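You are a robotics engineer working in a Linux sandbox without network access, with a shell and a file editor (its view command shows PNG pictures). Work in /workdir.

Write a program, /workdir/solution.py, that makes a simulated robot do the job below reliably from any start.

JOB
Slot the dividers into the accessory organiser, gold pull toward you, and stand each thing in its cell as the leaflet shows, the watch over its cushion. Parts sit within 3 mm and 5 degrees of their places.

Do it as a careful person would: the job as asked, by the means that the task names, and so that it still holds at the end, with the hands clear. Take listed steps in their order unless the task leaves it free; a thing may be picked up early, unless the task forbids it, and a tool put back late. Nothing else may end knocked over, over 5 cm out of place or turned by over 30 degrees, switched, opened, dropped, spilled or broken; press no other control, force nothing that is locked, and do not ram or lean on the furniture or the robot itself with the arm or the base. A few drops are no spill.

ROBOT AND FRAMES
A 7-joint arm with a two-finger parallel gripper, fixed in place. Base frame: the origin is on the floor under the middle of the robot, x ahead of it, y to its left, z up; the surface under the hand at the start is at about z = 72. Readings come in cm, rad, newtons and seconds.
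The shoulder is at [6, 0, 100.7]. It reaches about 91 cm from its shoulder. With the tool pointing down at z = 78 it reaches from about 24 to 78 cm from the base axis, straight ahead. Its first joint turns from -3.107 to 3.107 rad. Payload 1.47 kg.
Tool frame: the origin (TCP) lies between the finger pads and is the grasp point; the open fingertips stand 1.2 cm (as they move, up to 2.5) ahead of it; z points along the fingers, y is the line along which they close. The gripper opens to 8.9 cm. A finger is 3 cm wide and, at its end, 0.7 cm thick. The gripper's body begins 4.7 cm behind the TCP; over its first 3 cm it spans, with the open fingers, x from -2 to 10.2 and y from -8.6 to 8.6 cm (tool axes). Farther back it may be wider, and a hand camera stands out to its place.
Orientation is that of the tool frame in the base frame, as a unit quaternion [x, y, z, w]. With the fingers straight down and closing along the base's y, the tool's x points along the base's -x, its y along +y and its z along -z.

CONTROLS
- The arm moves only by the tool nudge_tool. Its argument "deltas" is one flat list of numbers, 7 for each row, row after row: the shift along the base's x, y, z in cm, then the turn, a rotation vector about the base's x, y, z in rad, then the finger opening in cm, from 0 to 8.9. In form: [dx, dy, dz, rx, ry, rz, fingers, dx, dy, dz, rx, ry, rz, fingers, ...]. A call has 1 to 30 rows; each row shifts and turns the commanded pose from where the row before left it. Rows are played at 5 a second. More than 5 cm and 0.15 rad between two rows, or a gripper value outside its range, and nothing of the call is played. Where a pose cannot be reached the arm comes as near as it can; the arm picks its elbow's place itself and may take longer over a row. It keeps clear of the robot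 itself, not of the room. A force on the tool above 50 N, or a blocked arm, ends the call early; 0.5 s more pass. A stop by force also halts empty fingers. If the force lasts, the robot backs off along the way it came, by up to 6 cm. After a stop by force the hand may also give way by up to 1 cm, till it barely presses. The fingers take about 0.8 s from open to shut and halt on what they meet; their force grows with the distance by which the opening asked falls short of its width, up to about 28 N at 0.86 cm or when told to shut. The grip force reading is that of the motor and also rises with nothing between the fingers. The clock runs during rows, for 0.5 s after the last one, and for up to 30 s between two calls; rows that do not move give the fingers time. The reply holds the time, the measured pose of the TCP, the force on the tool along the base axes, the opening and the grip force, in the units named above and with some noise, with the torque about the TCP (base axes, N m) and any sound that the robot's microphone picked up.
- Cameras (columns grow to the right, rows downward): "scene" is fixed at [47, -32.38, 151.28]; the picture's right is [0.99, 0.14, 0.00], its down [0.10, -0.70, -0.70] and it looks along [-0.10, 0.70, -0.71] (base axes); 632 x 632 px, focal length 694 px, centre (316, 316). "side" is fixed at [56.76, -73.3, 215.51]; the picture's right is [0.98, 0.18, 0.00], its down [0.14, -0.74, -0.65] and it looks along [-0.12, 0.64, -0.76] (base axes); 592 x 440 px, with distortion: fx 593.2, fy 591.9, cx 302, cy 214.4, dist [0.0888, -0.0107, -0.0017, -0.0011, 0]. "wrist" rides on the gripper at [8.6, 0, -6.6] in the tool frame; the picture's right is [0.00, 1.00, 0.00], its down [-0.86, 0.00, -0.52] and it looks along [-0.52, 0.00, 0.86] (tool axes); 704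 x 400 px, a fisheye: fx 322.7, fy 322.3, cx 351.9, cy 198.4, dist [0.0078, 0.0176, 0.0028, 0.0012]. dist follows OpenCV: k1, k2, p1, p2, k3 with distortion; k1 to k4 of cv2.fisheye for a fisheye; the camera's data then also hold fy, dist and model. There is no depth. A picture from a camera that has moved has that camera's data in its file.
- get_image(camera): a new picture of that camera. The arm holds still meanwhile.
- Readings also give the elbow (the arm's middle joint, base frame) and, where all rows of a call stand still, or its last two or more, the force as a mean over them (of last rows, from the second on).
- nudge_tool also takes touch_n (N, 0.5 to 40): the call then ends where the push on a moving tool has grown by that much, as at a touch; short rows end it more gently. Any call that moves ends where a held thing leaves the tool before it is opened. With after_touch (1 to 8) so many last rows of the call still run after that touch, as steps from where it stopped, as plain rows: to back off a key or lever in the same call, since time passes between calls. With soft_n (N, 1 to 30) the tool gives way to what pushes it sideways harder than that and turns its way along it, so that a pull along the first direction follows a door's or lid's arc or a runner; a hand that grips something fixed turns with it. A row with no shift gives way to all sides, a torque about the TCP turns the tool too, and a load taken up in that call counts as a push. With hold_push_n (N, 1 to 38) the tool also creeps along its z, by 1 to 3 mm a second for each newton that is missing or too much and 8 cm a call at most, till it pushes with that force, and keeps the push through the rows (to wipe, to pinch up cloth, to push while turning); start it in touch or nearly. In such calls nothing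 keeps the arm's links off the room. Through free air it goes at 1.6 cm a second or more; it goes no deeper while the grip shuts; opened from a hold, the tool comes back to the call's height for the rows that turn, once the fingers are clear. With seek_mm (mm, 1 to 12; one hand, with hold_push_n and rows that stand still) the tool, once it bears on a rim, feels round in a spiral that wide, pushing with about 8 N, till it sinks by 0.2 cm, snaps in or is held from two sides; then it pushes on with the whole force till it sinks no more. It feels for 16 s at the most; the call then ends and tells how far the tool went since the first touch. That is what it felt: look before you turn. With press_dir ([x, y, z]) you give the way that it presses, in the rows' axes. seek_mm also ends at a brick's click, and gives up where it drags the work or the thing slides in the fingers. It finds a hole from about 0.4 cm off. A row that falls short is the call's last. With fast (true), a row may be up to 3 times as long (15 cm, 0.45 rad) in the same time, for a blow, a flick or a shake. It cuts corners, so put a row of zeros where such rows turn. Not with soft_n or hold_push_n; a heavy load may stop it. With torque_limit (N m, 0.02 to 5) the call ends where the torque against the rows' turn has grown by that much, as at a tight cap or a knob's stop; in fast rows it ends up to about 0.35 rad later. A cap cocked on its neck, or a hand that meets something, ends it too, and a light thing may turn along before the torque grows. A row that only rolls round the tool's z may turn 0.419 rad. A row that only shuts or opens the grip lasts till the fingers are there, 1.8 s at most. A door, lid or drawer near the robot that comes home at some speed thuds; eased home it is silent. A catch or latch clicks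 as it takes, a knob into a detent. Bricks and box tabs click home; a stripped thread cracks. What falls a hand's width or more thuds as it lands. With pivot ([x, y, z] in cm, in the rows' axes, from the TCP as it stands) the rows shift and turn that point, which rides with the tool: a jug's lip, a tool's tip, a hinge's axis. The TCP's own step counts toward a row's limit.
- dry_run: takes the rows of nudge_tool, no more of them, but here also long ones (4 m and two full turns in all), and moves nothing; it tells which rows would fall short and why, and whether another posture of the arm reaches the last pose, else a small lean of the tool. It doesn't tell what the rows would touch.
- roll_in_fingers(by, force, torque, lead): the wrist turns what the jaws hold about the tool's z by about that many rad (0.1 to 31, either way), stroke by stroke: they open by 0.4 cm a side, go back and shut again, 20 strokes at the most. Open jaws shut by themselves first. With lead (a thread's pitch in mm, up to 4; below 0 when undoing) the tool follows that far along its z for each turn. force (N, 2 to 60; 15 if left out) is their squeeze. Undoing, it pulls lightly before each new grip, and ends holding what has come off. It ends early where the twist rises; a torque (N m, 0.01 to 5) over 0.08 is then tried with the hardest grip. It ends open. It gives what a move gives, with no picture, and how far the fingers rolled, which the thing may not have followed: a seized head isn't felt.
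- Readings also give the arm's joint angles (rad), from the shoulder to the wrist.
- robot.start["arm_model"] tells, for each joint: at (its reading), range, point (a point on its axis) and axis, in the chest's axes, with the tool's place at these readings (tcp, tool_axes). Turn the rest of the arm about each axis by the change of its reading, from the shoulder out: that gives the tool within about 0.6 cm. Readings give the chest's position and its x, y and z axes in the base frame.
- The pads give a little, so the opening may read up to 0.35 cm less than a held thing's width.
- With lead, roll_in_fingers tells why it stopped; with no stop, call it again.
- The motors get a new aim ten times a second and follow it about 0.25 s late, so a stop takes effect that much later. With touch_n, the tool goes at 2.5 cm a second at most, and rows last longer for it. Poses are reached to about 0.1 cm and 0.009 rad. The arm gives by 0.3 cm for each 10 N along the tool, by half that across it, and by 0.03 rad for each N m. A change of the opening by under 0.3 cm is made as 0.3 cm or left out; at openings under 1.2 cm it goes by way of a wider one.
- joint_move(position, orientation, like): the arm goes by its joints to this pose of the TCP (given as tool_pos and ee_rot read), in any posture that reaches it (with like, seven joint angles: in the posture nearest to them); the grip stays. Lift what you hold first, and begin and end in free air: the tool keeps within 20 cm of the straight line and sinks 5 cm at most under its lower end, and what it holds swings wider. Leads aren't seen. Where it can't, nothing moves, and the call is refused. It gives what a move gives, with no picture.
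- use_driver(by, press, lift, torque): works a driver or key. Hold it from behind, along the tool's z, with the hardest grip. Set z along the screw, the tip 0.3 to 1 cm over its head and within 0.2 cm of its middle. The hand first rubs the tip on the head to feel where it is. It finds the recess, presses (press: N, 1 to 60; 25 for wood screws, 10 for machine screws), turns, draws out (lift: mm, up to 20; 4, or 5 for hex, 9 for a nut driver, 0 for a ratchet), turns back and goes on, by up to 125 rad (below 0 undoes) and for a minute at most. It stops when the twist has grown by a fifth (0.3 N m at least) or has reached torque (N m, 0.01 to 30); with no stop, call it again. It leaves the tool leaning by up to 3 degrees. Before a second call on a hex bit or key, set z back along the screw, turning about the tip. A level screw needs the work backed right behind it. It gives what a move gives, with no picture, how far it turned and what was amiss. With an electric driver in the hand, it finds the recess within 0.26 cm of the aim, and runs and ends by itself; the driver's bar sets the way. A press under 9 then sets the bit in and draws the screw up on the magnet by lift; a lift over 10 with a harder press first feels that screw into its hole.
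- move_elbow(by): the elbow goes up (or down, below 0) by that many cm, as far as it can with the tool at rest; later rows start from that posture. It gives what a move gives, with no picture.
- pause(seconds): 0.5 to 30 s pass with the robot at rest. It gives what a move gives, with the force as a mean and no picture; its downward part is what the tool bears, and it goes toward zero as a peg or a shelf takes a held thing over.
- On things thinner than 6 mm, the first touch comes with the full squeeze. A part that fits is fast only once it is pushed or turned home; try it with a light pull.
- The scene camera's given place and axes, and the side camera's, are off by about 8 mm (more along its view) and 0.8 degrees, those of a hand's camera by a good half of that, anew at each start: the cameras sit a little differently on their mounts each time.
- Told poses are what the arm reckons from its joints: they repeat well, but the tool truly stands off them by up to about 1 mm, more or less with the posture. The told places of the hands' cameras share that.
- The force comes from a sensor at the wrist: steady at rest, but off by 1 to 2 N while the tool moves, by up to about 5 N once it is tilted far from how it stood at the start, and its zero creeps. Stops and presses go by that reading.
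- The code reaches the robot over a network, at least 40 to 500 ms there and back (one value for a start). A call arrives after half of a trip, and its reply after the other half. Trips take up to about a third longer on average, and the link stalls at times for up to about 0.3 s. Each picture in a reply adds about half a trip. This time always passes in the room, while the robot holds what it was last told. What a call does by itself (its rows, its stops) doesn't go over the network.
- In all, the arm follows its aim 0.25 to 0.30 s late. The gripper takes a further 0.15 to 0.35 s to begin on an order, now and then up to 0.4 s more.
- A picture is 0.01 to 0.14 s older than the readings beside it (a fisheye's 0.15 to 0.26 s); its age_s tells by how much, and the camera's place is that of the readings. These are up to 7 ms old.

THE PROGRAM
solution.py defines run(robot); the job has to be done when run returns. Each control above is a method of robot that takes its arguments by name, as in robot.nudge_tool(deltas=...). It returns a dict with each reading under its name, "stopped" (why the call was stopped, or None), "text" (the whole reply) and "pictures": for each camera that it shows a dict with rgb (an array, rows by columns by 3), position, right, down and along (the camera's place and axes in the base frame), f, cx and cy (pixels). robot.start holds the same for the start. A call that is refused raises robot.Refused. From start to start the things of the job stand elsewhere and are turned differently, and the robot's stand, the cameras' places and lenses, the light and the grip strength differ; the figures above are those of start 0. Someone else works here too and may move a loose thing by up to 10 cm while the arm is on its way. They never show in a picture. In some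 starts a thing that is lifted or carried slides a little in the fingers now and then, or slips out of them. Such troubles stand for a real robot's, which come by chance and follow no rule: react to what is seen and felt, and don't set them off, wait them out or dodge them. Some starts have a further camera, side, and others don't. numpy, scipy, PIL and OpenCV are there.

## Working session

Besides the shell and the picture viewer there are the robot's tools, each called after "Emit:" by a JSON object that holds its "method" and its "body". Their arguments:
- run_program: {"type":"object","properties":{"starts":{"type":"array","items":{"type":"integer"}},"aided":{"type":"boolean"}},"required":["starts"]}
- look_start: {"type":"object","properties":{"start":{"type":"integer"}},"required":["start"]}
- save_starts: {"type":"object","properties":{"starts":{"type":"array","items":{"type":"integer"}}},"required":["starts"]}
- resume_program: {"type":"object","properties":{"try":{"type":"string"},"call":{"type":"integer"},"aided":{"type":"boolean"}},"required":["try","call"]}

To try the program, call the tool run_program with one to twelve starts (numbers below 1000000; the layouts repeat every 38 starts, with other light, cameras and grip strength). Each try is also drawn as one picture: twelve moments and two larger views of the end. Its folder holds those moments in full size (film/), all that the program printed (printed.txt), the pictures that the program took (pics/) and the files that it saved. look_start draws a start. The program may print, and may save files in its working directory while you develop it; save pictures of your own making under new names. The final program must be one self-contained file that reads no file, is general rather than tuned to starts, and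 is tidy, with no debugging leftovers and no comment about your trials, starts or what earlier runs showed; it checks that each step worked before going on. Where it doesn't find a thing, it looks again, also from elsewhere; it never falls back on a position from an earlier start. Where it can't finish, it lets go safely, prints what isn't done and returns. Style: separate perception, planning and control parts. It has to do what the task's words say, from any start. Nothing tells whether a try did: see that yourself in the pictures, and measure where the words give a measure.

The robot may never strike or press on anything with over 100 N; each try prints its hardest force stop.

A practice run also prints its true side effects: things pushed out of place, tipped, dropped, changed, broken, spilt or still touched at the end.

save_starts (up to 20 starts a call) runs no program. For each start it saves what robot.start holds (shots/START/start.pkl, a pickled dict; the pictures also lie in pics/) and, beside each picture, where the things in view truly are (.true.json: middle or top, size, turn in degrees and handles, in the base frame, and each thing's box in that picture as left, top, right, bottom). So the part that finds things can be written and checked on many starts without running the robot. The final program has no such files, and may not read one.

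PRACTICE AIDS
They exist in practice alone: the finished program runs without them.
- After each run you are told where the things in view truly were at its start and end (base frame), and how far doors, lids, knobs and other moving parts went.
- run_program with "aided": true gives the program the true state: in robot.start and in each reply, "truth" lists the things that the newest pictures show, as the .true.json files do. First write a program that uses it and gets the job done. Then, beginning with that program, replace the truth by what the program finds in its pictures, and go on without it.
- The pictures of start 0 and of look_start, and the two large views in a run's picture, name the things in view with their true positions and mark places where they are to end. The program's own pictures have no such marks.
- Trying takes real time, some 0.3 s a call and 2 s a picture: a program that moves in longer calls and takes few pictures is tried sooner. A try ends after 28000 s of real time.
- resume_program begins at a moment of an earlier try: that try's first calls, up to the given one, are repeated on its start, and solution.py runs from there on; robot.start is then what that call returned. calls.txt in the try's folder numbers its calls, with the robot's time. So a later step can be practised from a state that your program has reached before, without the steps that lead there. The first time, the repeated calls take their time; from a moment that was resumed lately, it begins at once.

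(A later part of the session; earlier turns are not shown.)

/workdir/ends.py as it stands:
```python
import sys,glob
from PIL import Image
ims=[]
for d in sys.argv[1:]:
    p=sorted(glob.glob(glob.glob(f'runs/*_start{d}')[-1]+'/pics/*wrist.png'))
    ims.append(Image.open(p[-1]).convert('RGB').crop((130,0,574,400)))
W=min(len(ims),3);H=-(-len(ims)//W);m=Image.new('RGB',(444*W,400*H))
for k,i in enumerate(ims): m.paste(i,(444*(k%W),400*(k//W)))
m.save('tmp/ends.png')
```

View /workdir/runs/036_start223/film.png

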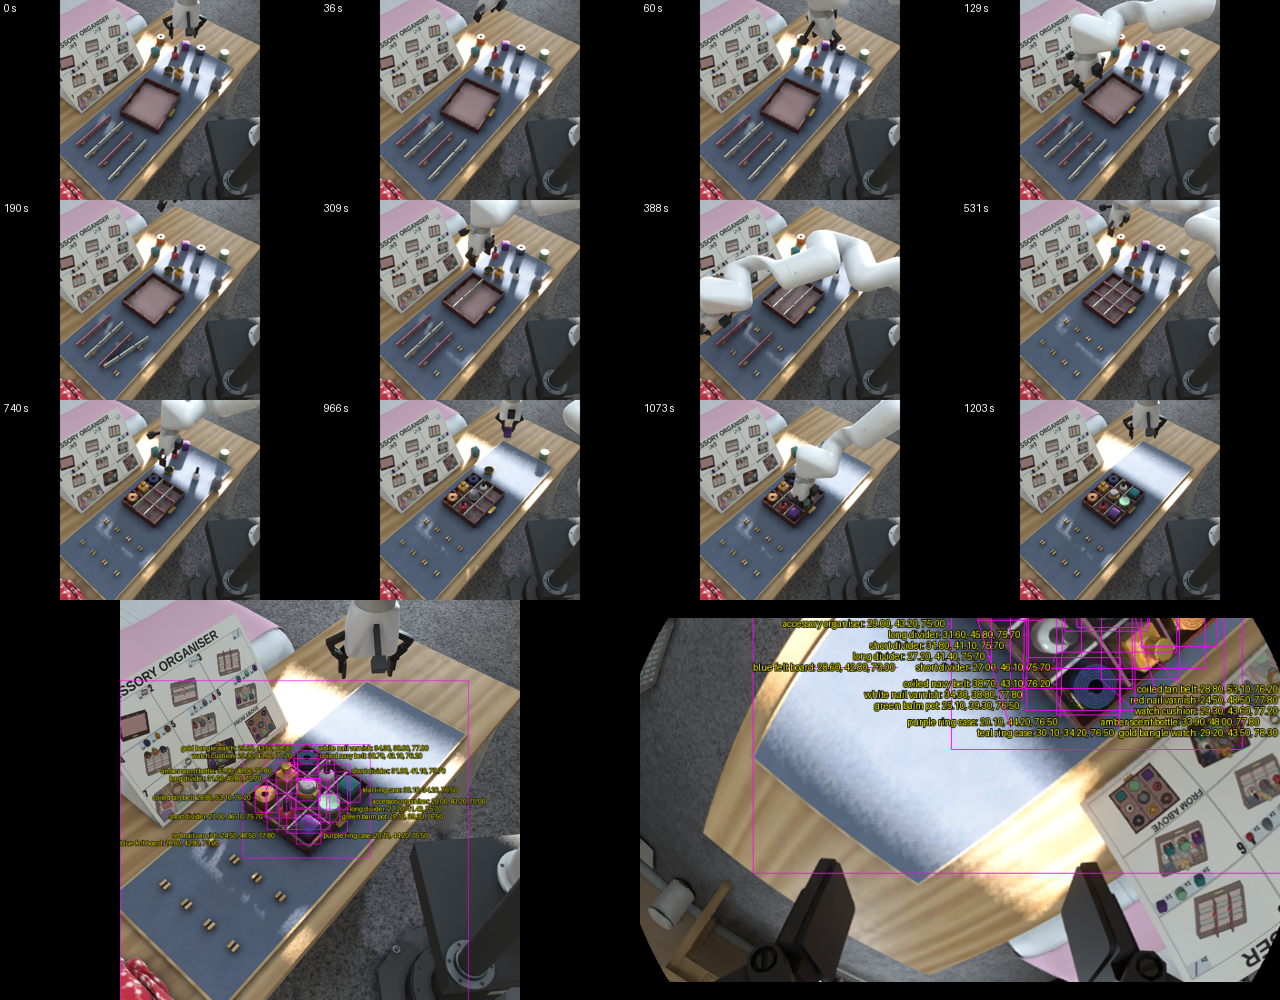

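Emit:
{"method": "run_program", "body": {"starts": [269,272,275,281,286,291]}}

```text
start 269: the program ran to its end; ended at 1062 s after 501 calls; force stops 0; side effects: none; picture: runs/037_start269/film.png
truly, at the start (base frame, cm): accessory organiser middle [26.8, 44.4, 75.0], turned -132.0 degrees; long divider middle [-1.8, 59.0, 74.4], turned -45.0 degrees; short divider middle [2.8, 63.6, 74.4], turned -45.0 degrees; long divider middle [7.4, 68.2, 74.4], turned -45.0 degrees; short divider middle [12.0, 72.8, 74.4], turned -45.0 degrees; coiled tan belt middle [40.4, 8.4, 74.9], turned -145.0 degrees; amber scent bottle middle [60.2, 29.1, 76.5], turned -2.0 degrees; coiled navy belt middle [52.6, 40.9, 74.9], turned 38.0 degrees; red nail varnish middle [59.9, 47.5, 75.6], turned 121.0 degrees; watch cushion middle [38.2, 28.2, 75.9], turned 174.0 degrees; white nail varnish middle [49.4, -0.1, 75.6], turned 175.0 degrees; purple ring case middle [56.0, 10.3, 74.3], turned -60.0 degrees; green balm pot middle [51.5, 25.8, 75.2], turned -60.0 degrees; teal ring case middle [57.6, 21.3, 75.2], turned -51.0 degrees; gold bangle watch middle [37.7, 16.8, 73.8], turned -45.0 degrees; blue felt board middle [25.1, 46.3, 73.0], turned -45.0 degrees
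truly, at the end (base frame, cm): accessory organiser middle [25.3, 46.5, 75.0], turned -45.0 degrees; long divider middle [23.5, 44.8, 75.7], turned -45.0 degrees; short divider middle [28.2, 44.4, 75.7], turned -135.0 degrees; long divider middle [27.9, 49.1, 75.7], turned -45.0 degrees; short divider middle [23.3, 49.4, 75.7], turned -135.0 degrees; coiled tan belt middle [25.2, 56.2, 76.2], turned -45.0 degrees; amber scent bottle middle [30.2, 51.3, 77.8], turned 45.0 degrees; coiled navy belt middle [35.1, 46.3, 76.2], turned -44.0 degrees; red nail varnish middle [20.7, 51.8, 77.8], turned -135.0 degrees; watch cushion middle [25.8, 47.0, 77.2], turned 173.0 degrees; white nail varnish middle [30.6, 41.9, 77.8], turned -140.0 degrees; purple ring case middle [16.4, 47.6, 76.5], turned -45.0 degrees; green balm pot middle [21.3, 42.5, 76.5], turned -15.0 degrees; teal ring case middle [26.3, 37.7, 76.5], turned 45.0 degrees; gold bangle watch middle [25.6, 46.8, 78.3], turned -46.0 degrees; blue felt board middle [25.1, 46.3, 73.0], turned -45.0 degrees
scent bottle: it has moved
Everything is in its place.

start 272: the program ran to its end; ended at 2011 s after 955 calls; force stops 0; side effects: none; picture: runs/037_start272/film.png
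truly, at the start (base frame, cm): accessory organiser middle [42.6, 14.0, 75.0], turned -104.0 degrees; long divider middle [35.8, 43.0, 74.4], turned -89.0 degrees; short divider middle [42.3, 43.1, 74.4], turned -89.0 degrees; long divider middle [48.8, 43.1, 74.4], turned -89.0 degrees; short divider middle [55.3, 43.2, 74.4], turned -89.0 degrees; coiled tan belt middle [47.0, -30.6, 74.5], turned -70.0 degrees; amber scent bottle middle [59.2, -1.4, 76.5], turned -69.0 degrees; coiled navy belt middle [28.6, -4.3, 74.6], turned 74.0 degrees; red nail varnish middle [41.7, -12.5, 76.5], turned 8.0 degrees; watch cushion middle [58.2, -8.8, 75.9], turned -128.0 degrees; white nail varnish middle [47.4, -12.6, 76.5], turned 65.0 degrees; purple ring case middle [50.9, -20.6, 75.2], turned 136.0 degrees; green balm pot middle [35.0, -30.7, 74.8], turned -70.0 degrees; teal ring case middle [60.2, -16.5, 75.2], turned 61.0 degrees; gold bangle watch middle [31.5, -15.6, 73.8], turned -136.0 degrees; blue felt board middle [46.1, 15.1, 73.0], turned -89.0 degrees
truly, at the end (base frame, cm): accessory organiser middle [46.7, 16.2, 75.0], turned -90.0 degrees; long divider middle [44.3, 16.1, 75.7], turned -90.0 degrees; short divider middle [47.3, 19.7, 75.7], turned -179.0 degrees; long divider middle [50.5, 16.2, 75.7], turned -90.0 degrees; short divider middle [47.4, 12.7, 75.7], turned -180.0 degrees; coiled tan belt middle [53.4, 23.2, 76.2], turned -88.0 degrees; amber scent bottle middle [53.6, 16.2, 77.8], turned 90.0 degrees; coiled navy belt middle [53.6, 9.4, 76.2], turned -88.0 degrees; red nail varnish middle [47.2, 23.3, 77.8], turned 22.0 degrees; watch cushion middle [47.3, 16.1, 77.2], turned -117.0 degrees; white nail varnish middle [47.4, 9.1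, 77.8], turned 80.0 degrees; purple ring case middle [41.1, 23.2, 76.5], turned -180.0 degrees; green balm pot middle [41.2, 16.1, 76.5], turned -71.0 degrees; teal ring case middle [41.3, 9.0, 76.5], turned -90.0 degrees; gold bangle watch middle [47.1, 16.2, 78.3], turned -89.0 degrees; blue felt board middle [46.2, 15.1, 73.0], turned -89.0 degrees
long divider: it slipped out of the fingers
long divider: the grip is wrong
long divider: the grip is wrong
long divider: the grip is wrong
long divider: the grip is wrong
long divider: it slipped out of the fingers
teal ring case: it slipped out of the fingers
Everything is in its place.

start 275: the program ran to its end; ended at 1357 s after 640 calls; force stops 0; side effects: none; picture: runs/037_start275/film.png
truly, at the start (base frame, cm): accessory organiser middle [46.9, 6.8, 75.0], turned 2.0 degrees; long divider middle [35.5, 33.0, 74.4], turned -90.0 degrees; short divider middle [42.0, 33.0, 74.4], turned -90.0 degrees; long divider middle [48.5, 33.0, 74.4], turned -90.0 degrees; short divider middle [55.0, 33.0, 74.4], turned -90.0 degrees; coiled tan belt middle [33.7, -33.5, 74.9], turned -147.0 degrees; amber scent bottle middle [56.3, -11.2, 76.5], turned 25.0 degrees; coiled navy belt middle [33.4, -14.2, 74.9], turned 136.0 degrees; red nail varnish middle [44.3, -16.8, 76.5], turned -9.0 degrees; watch cushion middle [34.1, -45.2, 75.0], turned 82.0 degrees; white nail varnish middle [52.3, -30.8, 76.5], turned 175.0 degrees; purple ring case middle [40.9, -11.0, 75.2], turned -83.0 degrees; green balm pot middle [60.1, -30.9, 75.2], turned -81.0 degrees; teal ring case middle [54.7, -22.0, 75.2], turned 96.0 degrees; gold bangle watch middle [43.3, -32.6, 73.8], turned -47.0 degrees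; blue felt board middle [45.5, 5.0, 73.0], turned -90.0 degrees
truly, at the end (base frame, cm): accessory organiser middle [45.7, 7.2, 75.0], turned -90.0 degrees; long divider middle [43.2, 7.3, 75.7], turned 90.0 degrees; short divider middle [46.3, 3.7, 75.7], turned -180.0 degrees; long divider middle [49.4, 7.3, 75.7], turned 90.0 degrees; short divider middle [46.3, 10.8, 75.7], turned -180.0 degrees; coiled tan belt middle [52.5, 14.2, 76.2], turned -90.0 degrees; amber scent bottle middle [52.5, 7.3, 77.8], turned 90.0 degrees; coiled navy belt middle [52.5, 0.4, 76.2], turned -88.0 degrees; red nail varnish middle [46.3, 14.3, 77.8], turned 21.0 degrees; watch cushion middle [46.3, 7.3, 77.2], turned 127.0 degrees; white nail varnish middle [46.4, 0.1, 77.8], turned -154.0 degrees; purple ring case middle [40.2, 14.2, 76.5], turned -90.0 degrees; green balm pot middle [40.2, 7.3, 76.5], turned -5.0 degrees; teal ring case middle [40.1, 0.4, 76.5], turned 0.0 degrees; gold bangle watch middle [46.1, 7.2, 78.3], turned -89.0 degrees; blue felt board middle [45.6, 5.0, 73.0], turned -90.0 degrees
short divider: it slipped out of the fingers
purple ring case: it has moved
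Everything is in its place.

start 281: the program ran to its end; ended at 1127 s after 525 calls; force stops 0; side effects: none; picture: runs/037_start281/film.png
truly, at the start (base frame, cm): accessory organiser middle [24.4, 56.9, 75.0], turned 119.0 degrees; long divider middle [-1.7, 66.0, 74.4], turned -45.0 degrees; short divider middle [2.9, 70.6, 74.4], turned -45.0 degrees; long divider middle [7.5, 75.2, 74.4], turned -45.0 degrees; short divider middle [12.1, 79.8, 74.4], turned -45.0 degrees; coiled tan belt middle [62.0, 42.2, 74.5], turned -54.0 degrees; amber scent bottle middle [59.4, 33.0, 76.5], turned -139.0 degrees; coiled navy belt middle [34.2, 36.5, 74.9], turned -86.0 degrees; red nail varnish middle [51.2, 30.6, 76.5], turned 96.0 degrees; watch cushion middle [47.9, 16.5, 75.9], turned 154.0 degrees; white nail varnish middle [38.0, 44.7, 76.5], turned -116.0 degrees; purple ring case middle [39.4, 27.6, 75.2], turned 62.0 degrees; green balm pot middle [55.1, 22.5, 75.2], turned -134.0 degrees; teal ring case middle [47.7, 36.5, 75.2], turned -69.0 degrees; gold bangle watch middle [34.7, 21.4, 73.8], turned 57.0 degrees; blue felt board middle [25.2, 53.2, 73.0], turned -45.0 degrees
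truly, at the end (base frame, cm): accessory organiser middle [23.7, 54.7, 75.0], turned -45.0 degrees; long divider middle [21.9, 52.9, 75.7], turned -45.0 degrees; short divider middle [21.6, 57.6, 75.7], turned -136.0 degrees; long divider middle [26.3, 57.3, 75.7], turned 135.0 degrees; short divider middle [26.6, 52.6, 75.7], turned -136.0 degrees; coiled tan belt middle [23.6, 64.2, 76.2], turned -45.0 degrees; amber scent bottle middle [28.4, 59.3, 77.8], turned -45.0 degrees; coiled navy belt middle [33.4, 54.5, 76.2], turned -45.0 degrees; red nail varnish middle [19.1, 60.0, 77.8], turned 111.0 degrees; watch cushion middle [24.1, 55.0, 77.2], turned -176.0 degrees; white nail varnish middle [29.2, 50.1, 77.8], turned -131.0 degrees; purple ring case middle [14.7, 55.8, 76.5], turned 44.0 degrees; green balm pot middle [19.8, 50.6, 76.5], turned -118.0 degrees; teal ring case middle [24.5, 45.8, 76.5], turned 45.0 degrees; gold bangle watch middle [24.0, 55.0, 78.3], turned -45.0 degrees; blue felt board middle [25.1, 53.2, 73.0], turned -45.0 degrees
organiser: it has moved
Everything is in its place.

start 286: the program ran to its end; ended at 942 s after 505 calls; force stops 0; side effects: none; picture: runs/037_start286/film.png
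truly, at the start (base frame, cm): accessory organiser middle [48.2, 9.3, 75.0], turned -9.0 degrees; long divider middle [34.3, 38.1, 74.4], turned -88.0 degrees; short divider middle [40.8, 38.3, 74.4], turned -88.0 degrees; long divider middle [47.3, 38.4, 74.4], turned -88.0 degrees; short divider middle [53.8, 38.6, 74.4], turned -88.0 degrees; coiled tan belt middle [48.4, -33.2, 74.9], turned -68.0 degrees; amber scent bottle middle [51.7, -8.1, 76.5], turned -180.0 degrees; coiled navy belt middle [27.4, -7.3, 74.5], turned -56.0 degrees; red nail varnish middle [60.4, -28.1, 76.5], turned 53.0 degrees; watch cushion middle [41.1, -32.8, 75.9], turned 84.0 degrees; white nail varnish middle [43.7, -19.1, 76.5], turned -161.0 degrees; purple ring case middle [59.8, -6.6, 75.2], turned -41.0 degrees; green balm pot middle [51.0, -20.9, 75.2], turned 102.0 degrees; teal ring case middle [62.0, -18.0, 75.2], turned -3.0 degrees; gold bangle watch middle [33.8, -19.7, 73.8], turned -88.0 degrees; blue felt board middle [45.1, 10.4, 73.0], turned -88.0 degrees
truly, at the end (base frame, cm): accessory organiser middle [45.5, 11.3, 75.0], turned -88.0 degrees; long divider middle [43.0, 11.2, 75.7], turned 92.0 degrees; short divider middle [46.3, 7.8, 75.7], turned -178.0 degrees; long divider middle [49.2, 11.4, 75.7], turned 92.0 degrees; short divider middle [46.0, 14.8, 75.7], turned -178.0 degrees; coiled tan belt middle [52.0, 18.5, 76.2], turned -87.0 degrees; amber scent bottle middle [52.3, 11.4, 77.8], turned 92.0 degrees; coiled navy belt middle [52.5, 4.5, 76.2], turned -88.0 degrees; red nail varnish middle [46.0, 18.4, 77.8], turned 83.0 degrees; watch cushion middle [46.1, 11.3, 77.2], turned 129.0 degrees; white nail varnish middle [46.5, 4.4, 77.8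], turned -131.0 degrees; purple ring case middle [39.7, 18.1, 76.5], turned 2.0 degrees; green balm pot middle [40.0, 11.1, 76.5], turned 135.0 degrees; teal ring case middle [40.3, 4.1, 76.5], turned -88.0 degrees; gold bangle watch middle [46.0, 11.4, 78.3], turned -88.0 degrees; blue felt board middle [45.1, 10.4, 73.0], turned -88.0 degrees
Everything is in its place.

start 291: the program ran to its end; ended at 1098 s after 548 calls; force stops 0; side effects: none; picture: runs/037_start291/film.png
truly, at the start (base frame, cm): accessory organiser middle [29.9, 39.6, 75.0], turned -44.0 degrees; long divider middle [2.6, 51.7, 74.4], turned -44.0 degrees; short divider middle [7.2, 56.4, 74.4], turned -44.0 degrees; long divider middle [11.7, 61.0, 74.4], turned -44.0 degrees; short divider middle [16.2, 65.7, 74.4], turned -44.0 degrees; coiled tan belt middle [62.9, 7.8, 74.5], turned -156.0 degrees; amber scent bottle middle [64.1, 23.5, 76.5], turned 125.0 degrees; coiled navy belt middle [35.3, 18.2, 74.9], turned 131.0 degrees; red nail varnish middle [48.3, 14.0, 76.5], turned -64.0 degrees; watch cushion middle [59.0, -1.7, 75.0], turned 46.0 degrees; white nail varnish middle [54.1, -7.4, 75.6], turned -128.0 degrees; purple ring case middle [58.2, 17.5, 75.2], turned 79.0 degrees; green balm pot middle [50.1, 28.6, 75.2], turned 17.0 degrees; teal ring case middle [66.8, 36.9, 74.3], turned -32.0 degrees; gold bangle watch middle [40.4, 24.4, 73.8], turned 137.0 degrees; blue felt board middle [29.7, 39.3, 73.0], turned -44.0 degrees
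truly, at the end (base frame, cm): accessory organiser middle [30.0, 39.6, 75.0], turned -44.0 degrees; long divider middle [28.3, 37.8, 75.7], turned 136.0 degrees; short divider middle [33.0, 37.6, 75.7], turned -134.0 degrees; long divider middle [32.6, 42.3, 75.7], turned 136.0 degrees; short divider middle [28.0, 42.5, 75.7], turned -134.0 degrees; coiled tan belt middle [29.9, 49.2, 76.2], turned -45.0 degrees; amber scent bottle middle [34.8, 44.5, 77.8], turned 46.0 degrees; coiled navy belt middle [39.6, 39.7, 76.2], turned -44.0 degrees; red nail varnish middle [25.2, 44.9, 77.8], turned -34.0 degrees; watch cushion middle [30.5, 40.0, 77.2], turned 91.0 degrees; white nail varnish middle [35.4, 35.2, 77.8], turned -68.0 degrees; purple ring case middle [21.0, 40.4, 76.5], turned 136.0 degrees; green balm pot middle [26.1, 35.6, 76.5], turned -13.0 degrees; teal ring case middle [31.2, 30.7, 76.5], turned -134.0 degrees; gold bangle watch middle [30.2, 39.9, 78.3], turned -44.0 degrees; blue felt board middle [29.7, 39.3, 73.0], turned -44.0 degrees
scent bottle: it has moved
Everything is in its place.
```

```bash
cd /workdir && cmp solution.py tmp/solution_036.py && cmp solution.py runs/037_start291/solution.py && echo same; python3 chk.py <<'E'
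269 25.3 46.5 75.0 -45  23.5 44.8 75.7 -45  28.2 44.4 75.7 -135  27.9 49.1 75.7 -45  23.3 49.4 75.7 -135  25.2 56.2 76.2 -45  30.2 51.3 77.8 45  35.1 46.3 76.2 -44  20.7 51.8 77.8 -135  25.8 47.0 77.2 173  30.6 41.9 77.8 -140  16.4 47.6 76.5 -45  21.3 42.5 76.5 -15  26.3 37.7 76.5 45  25.6 46.8 78.3 -46  -45
272 46.7 16.2 75.0 -90  44.3 16.1 75.7 -90  47.3 19.7 75.7 -179  50.5 16.2 75.7 -90  47.4 12.7 75.7 -180  53.4 23.2 76.2 -88  53.6 16.2 77.8 90  53.6 9.4 76.2 -88  47.2 23.3 77.8 22  47.3 16.1 77.2 -117  47.4 9.1 77.8 80  41.1 23.2 76.5 -180  41.2 16.1 76.5 -71  41.3 9.0 76.5 -90  47.1 16.2 78.3 -89  -89
275 45.7 7.2 75.0 -90  43.2 7.3 75.7 90  46.3 3.7 75.7 -180  49.4 7.3 75.7 90  46.3 10.8 75.7 -180  52.5 14.2 76.2 -90  52.5 7.3 77.8 90  52.5 0.4 76.2 -88  46.3 14.3 77.8 21  46.3 7.3 77.2 127  46.4 0.1 77.8 -154  40.2 14.2 76.5 -90  40.2 7.3 76.5 -5  40.1 0.4 76.5 0  46.1 7.2 78.3 -89  -90
281 23.7 54.7 75.0 -45  21.9 52.9 75.7 -45  21.6 57.6 75.7 -136  26.3 57.3 75.7 135  26.6 52.6 75.7 -136  23.6 64.2 76.2 -45  28.4 59.3 77.8 -45  33.4 54.5 76.2 -45  19.1 60.0 77.8 111  24.1 55.0 77.2 -176  29.2 50.1 77.8 -131  14.7 55.8 76.5 44  19.8 50.6 76.5 -118  24.5 45.8 76.5 45  24.0 55.0 78.3 -45  -45
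286 45.5 11.3 75.0 -88  43.0 11.2 75.7 92  46.3 7.8 75.7 -178  49.2 11.4 75.7 92  46.0 14.8 75.7 -178  52.0 18.5 76.2 -87  52.3 11.4 77.8 92  52.5 4.5 76.2 -88  46.0 18.4 77.8 83  46.1 11.3 77.2 129  46.5 4.4 77.8 -131  39.7 18.1 76.5 2  40.0 11.1 76.5 135  40.3 4.1 76.5 -88  46.0 11.4 78.3 -88  -88
291 30.0 39.6 75.0 -44  28.3 37.8 75.7 136  33.0 37.6 75.7 -134  32.6 42.3 75.7 136  28.0 42.5 75.7 -134  29.9 49.2 76.2 -45  34.8 44.5 77.8 46  39.6 39.7 76.2 -44  25.2 44.9 77.8 -34  30.5 40.0 77.2 91  35.4 35.2 77.8 -68  21.0 40.4 76.5 136  26.1 35.6 76.5 -13  31.2 30.7 76.5 -134  30.2 39.9 78.3 -44  -44
E
sed -i "s/glob.glob(glob.glob(f'runs\/\*_start{d}')\[-1\]/glob.glob(sorted(glob.glob(f'runs\/*_start{d}'))[-1]/" ends.py; python3 ends.py 269 272 275 281 286 291
echo slips; grep -c slipped runs/03[67]_start*/printed.txt; cat runs/03[67]_start*/printed.txt | sed 's/.*: //' | sort | uniq -c
grep -n "open(\|pickle\|truth\|print(" solution.py
```

```text
same
269 tray-board yaw 0.0 worst red 0.16 cm dz 0.0 yaw 1.0 []
272 tray-board yaw -1.0 worst teal 0.25 cm dz 0.0 yaw 2.0 ['navy 0.21', 'teal 0.25']
275 tray-board yaw 0.0 worst navy 0.21 cm dz 0.0 yaw 2.0 ['navy 0.21', 'teal 0.21']
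281 tray-board yaw 0.0 worst tan 0.29 cm dz 0.0 yaw 1.0 ['tan 0.29', 'scent 0.28', 'teal 0.23']
286 tray-board yaw 0.0 worst scent 0.15 cm dz 0.0 yaw 1.0 []
291 tray-board yaw 0.0 worst tan 0.26 cm dz 0.0 yaw 1.0 ['tan 0.26', 'navy 0.20', 'red 0.22']
slips
runs/036_start223/printed.txt:1
runs/036_start230/printed.txt:0
runs/036_start233/printed.txt:5
runs/036_start236/printed.txt:0
runs/036_start239/printed.txt:0
runs/036_start242/printed.txt:2
runs/036_start246/printed.txt:0
runs/036_start261/printed.txt:1
runs/037_start269/printed.txt:0
runs/037_start272/printed.txt:3
runs/037_start275/printed.txt:1
runs/037_start281/printed.txt:0
runs/037_start286/printed.txt:0
runs/037_start291/printed.txt:0
     14 Everything is in its place.
      4 it has moved
     13 it slipped out of the fingers
      2 something is in the way at its place
      4 the fingers met something
      6 the grip is wrong
2352:                print(f'{name}: {trouble}')
2421:            print(trouble)
2426:        print('Not in place: ' + ', '.join(undone) if undone else 'Everything is in its place.')
```

View /workdir/tmp/ends.png

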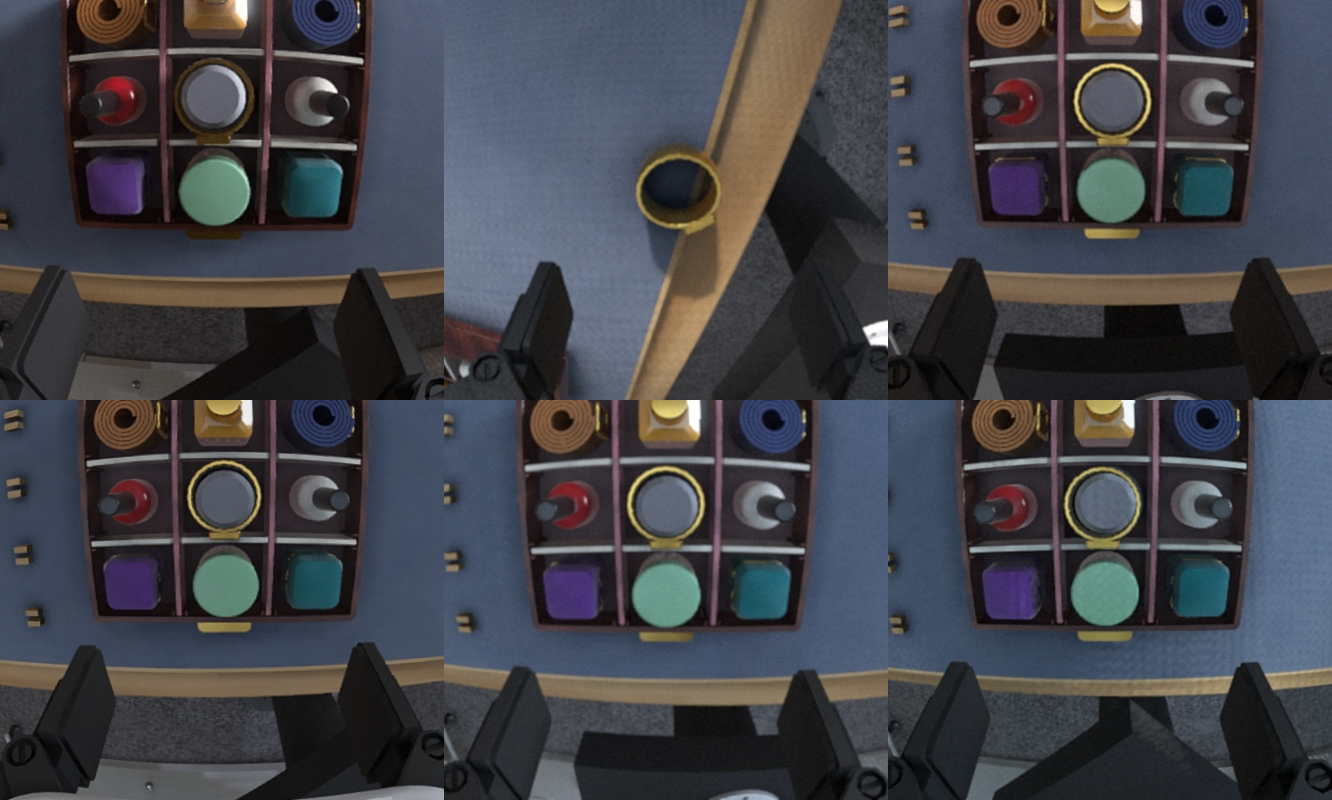

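```bash
cd /workdir && ls runs/037_start272/pics/*wrist.png | wc -l; ls runs/037_start272/pics/*wrist.png | tail -2; grep -c get_image runs/037_start272/calls.txt; ls runs/037_start272/film | tail -4
```

```text
241
runs/037_start272/pics/989_wrist.png
runs/037_start272/pics/992_wrist.png
240
08_1160s.png
09_1428s.png
10_1672s.png
11_2011s.png
```

View /workdir/runs/037_start272/film.png

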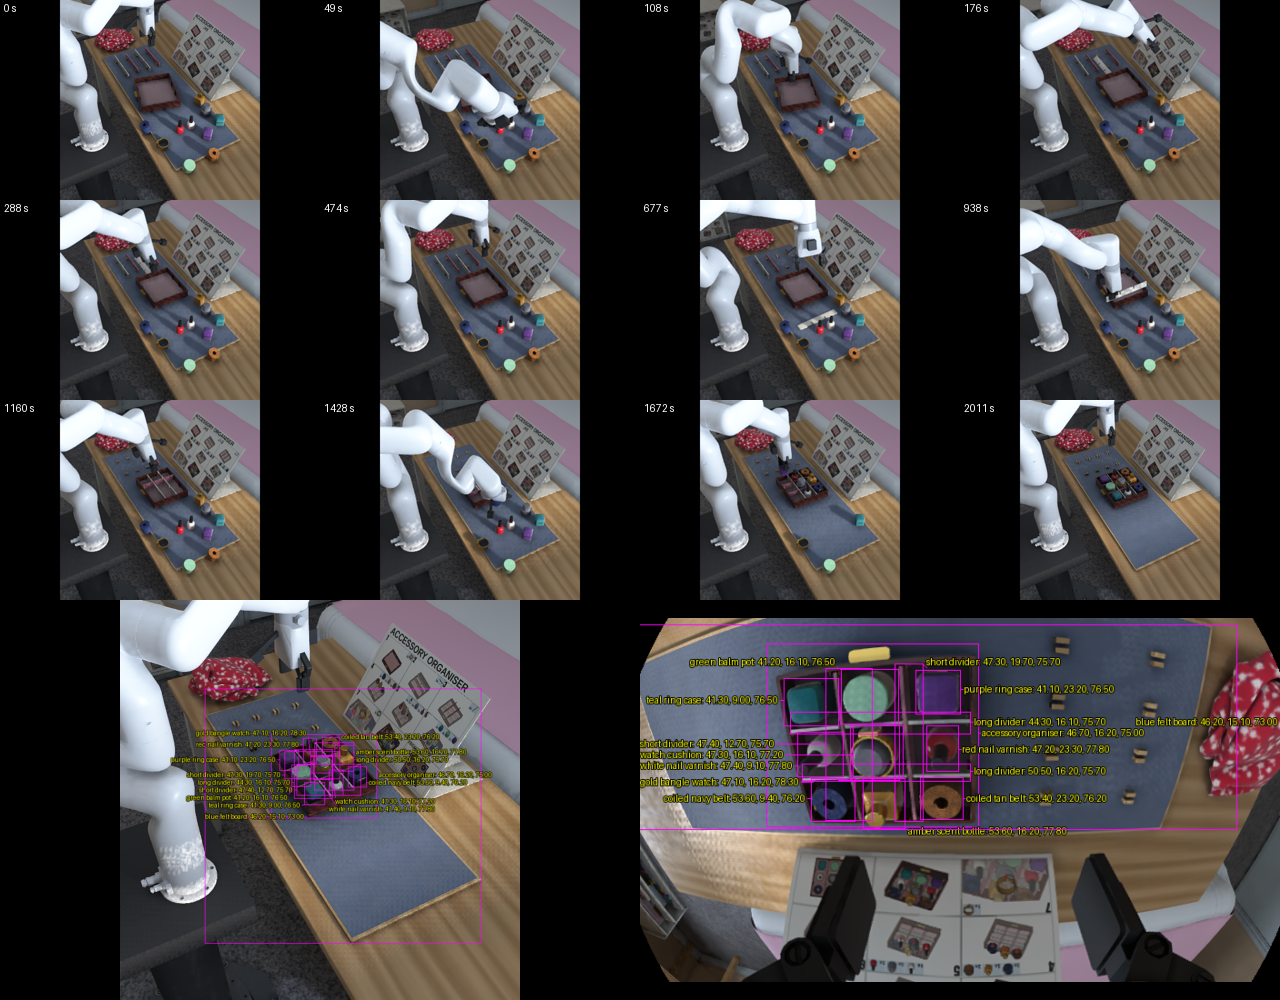

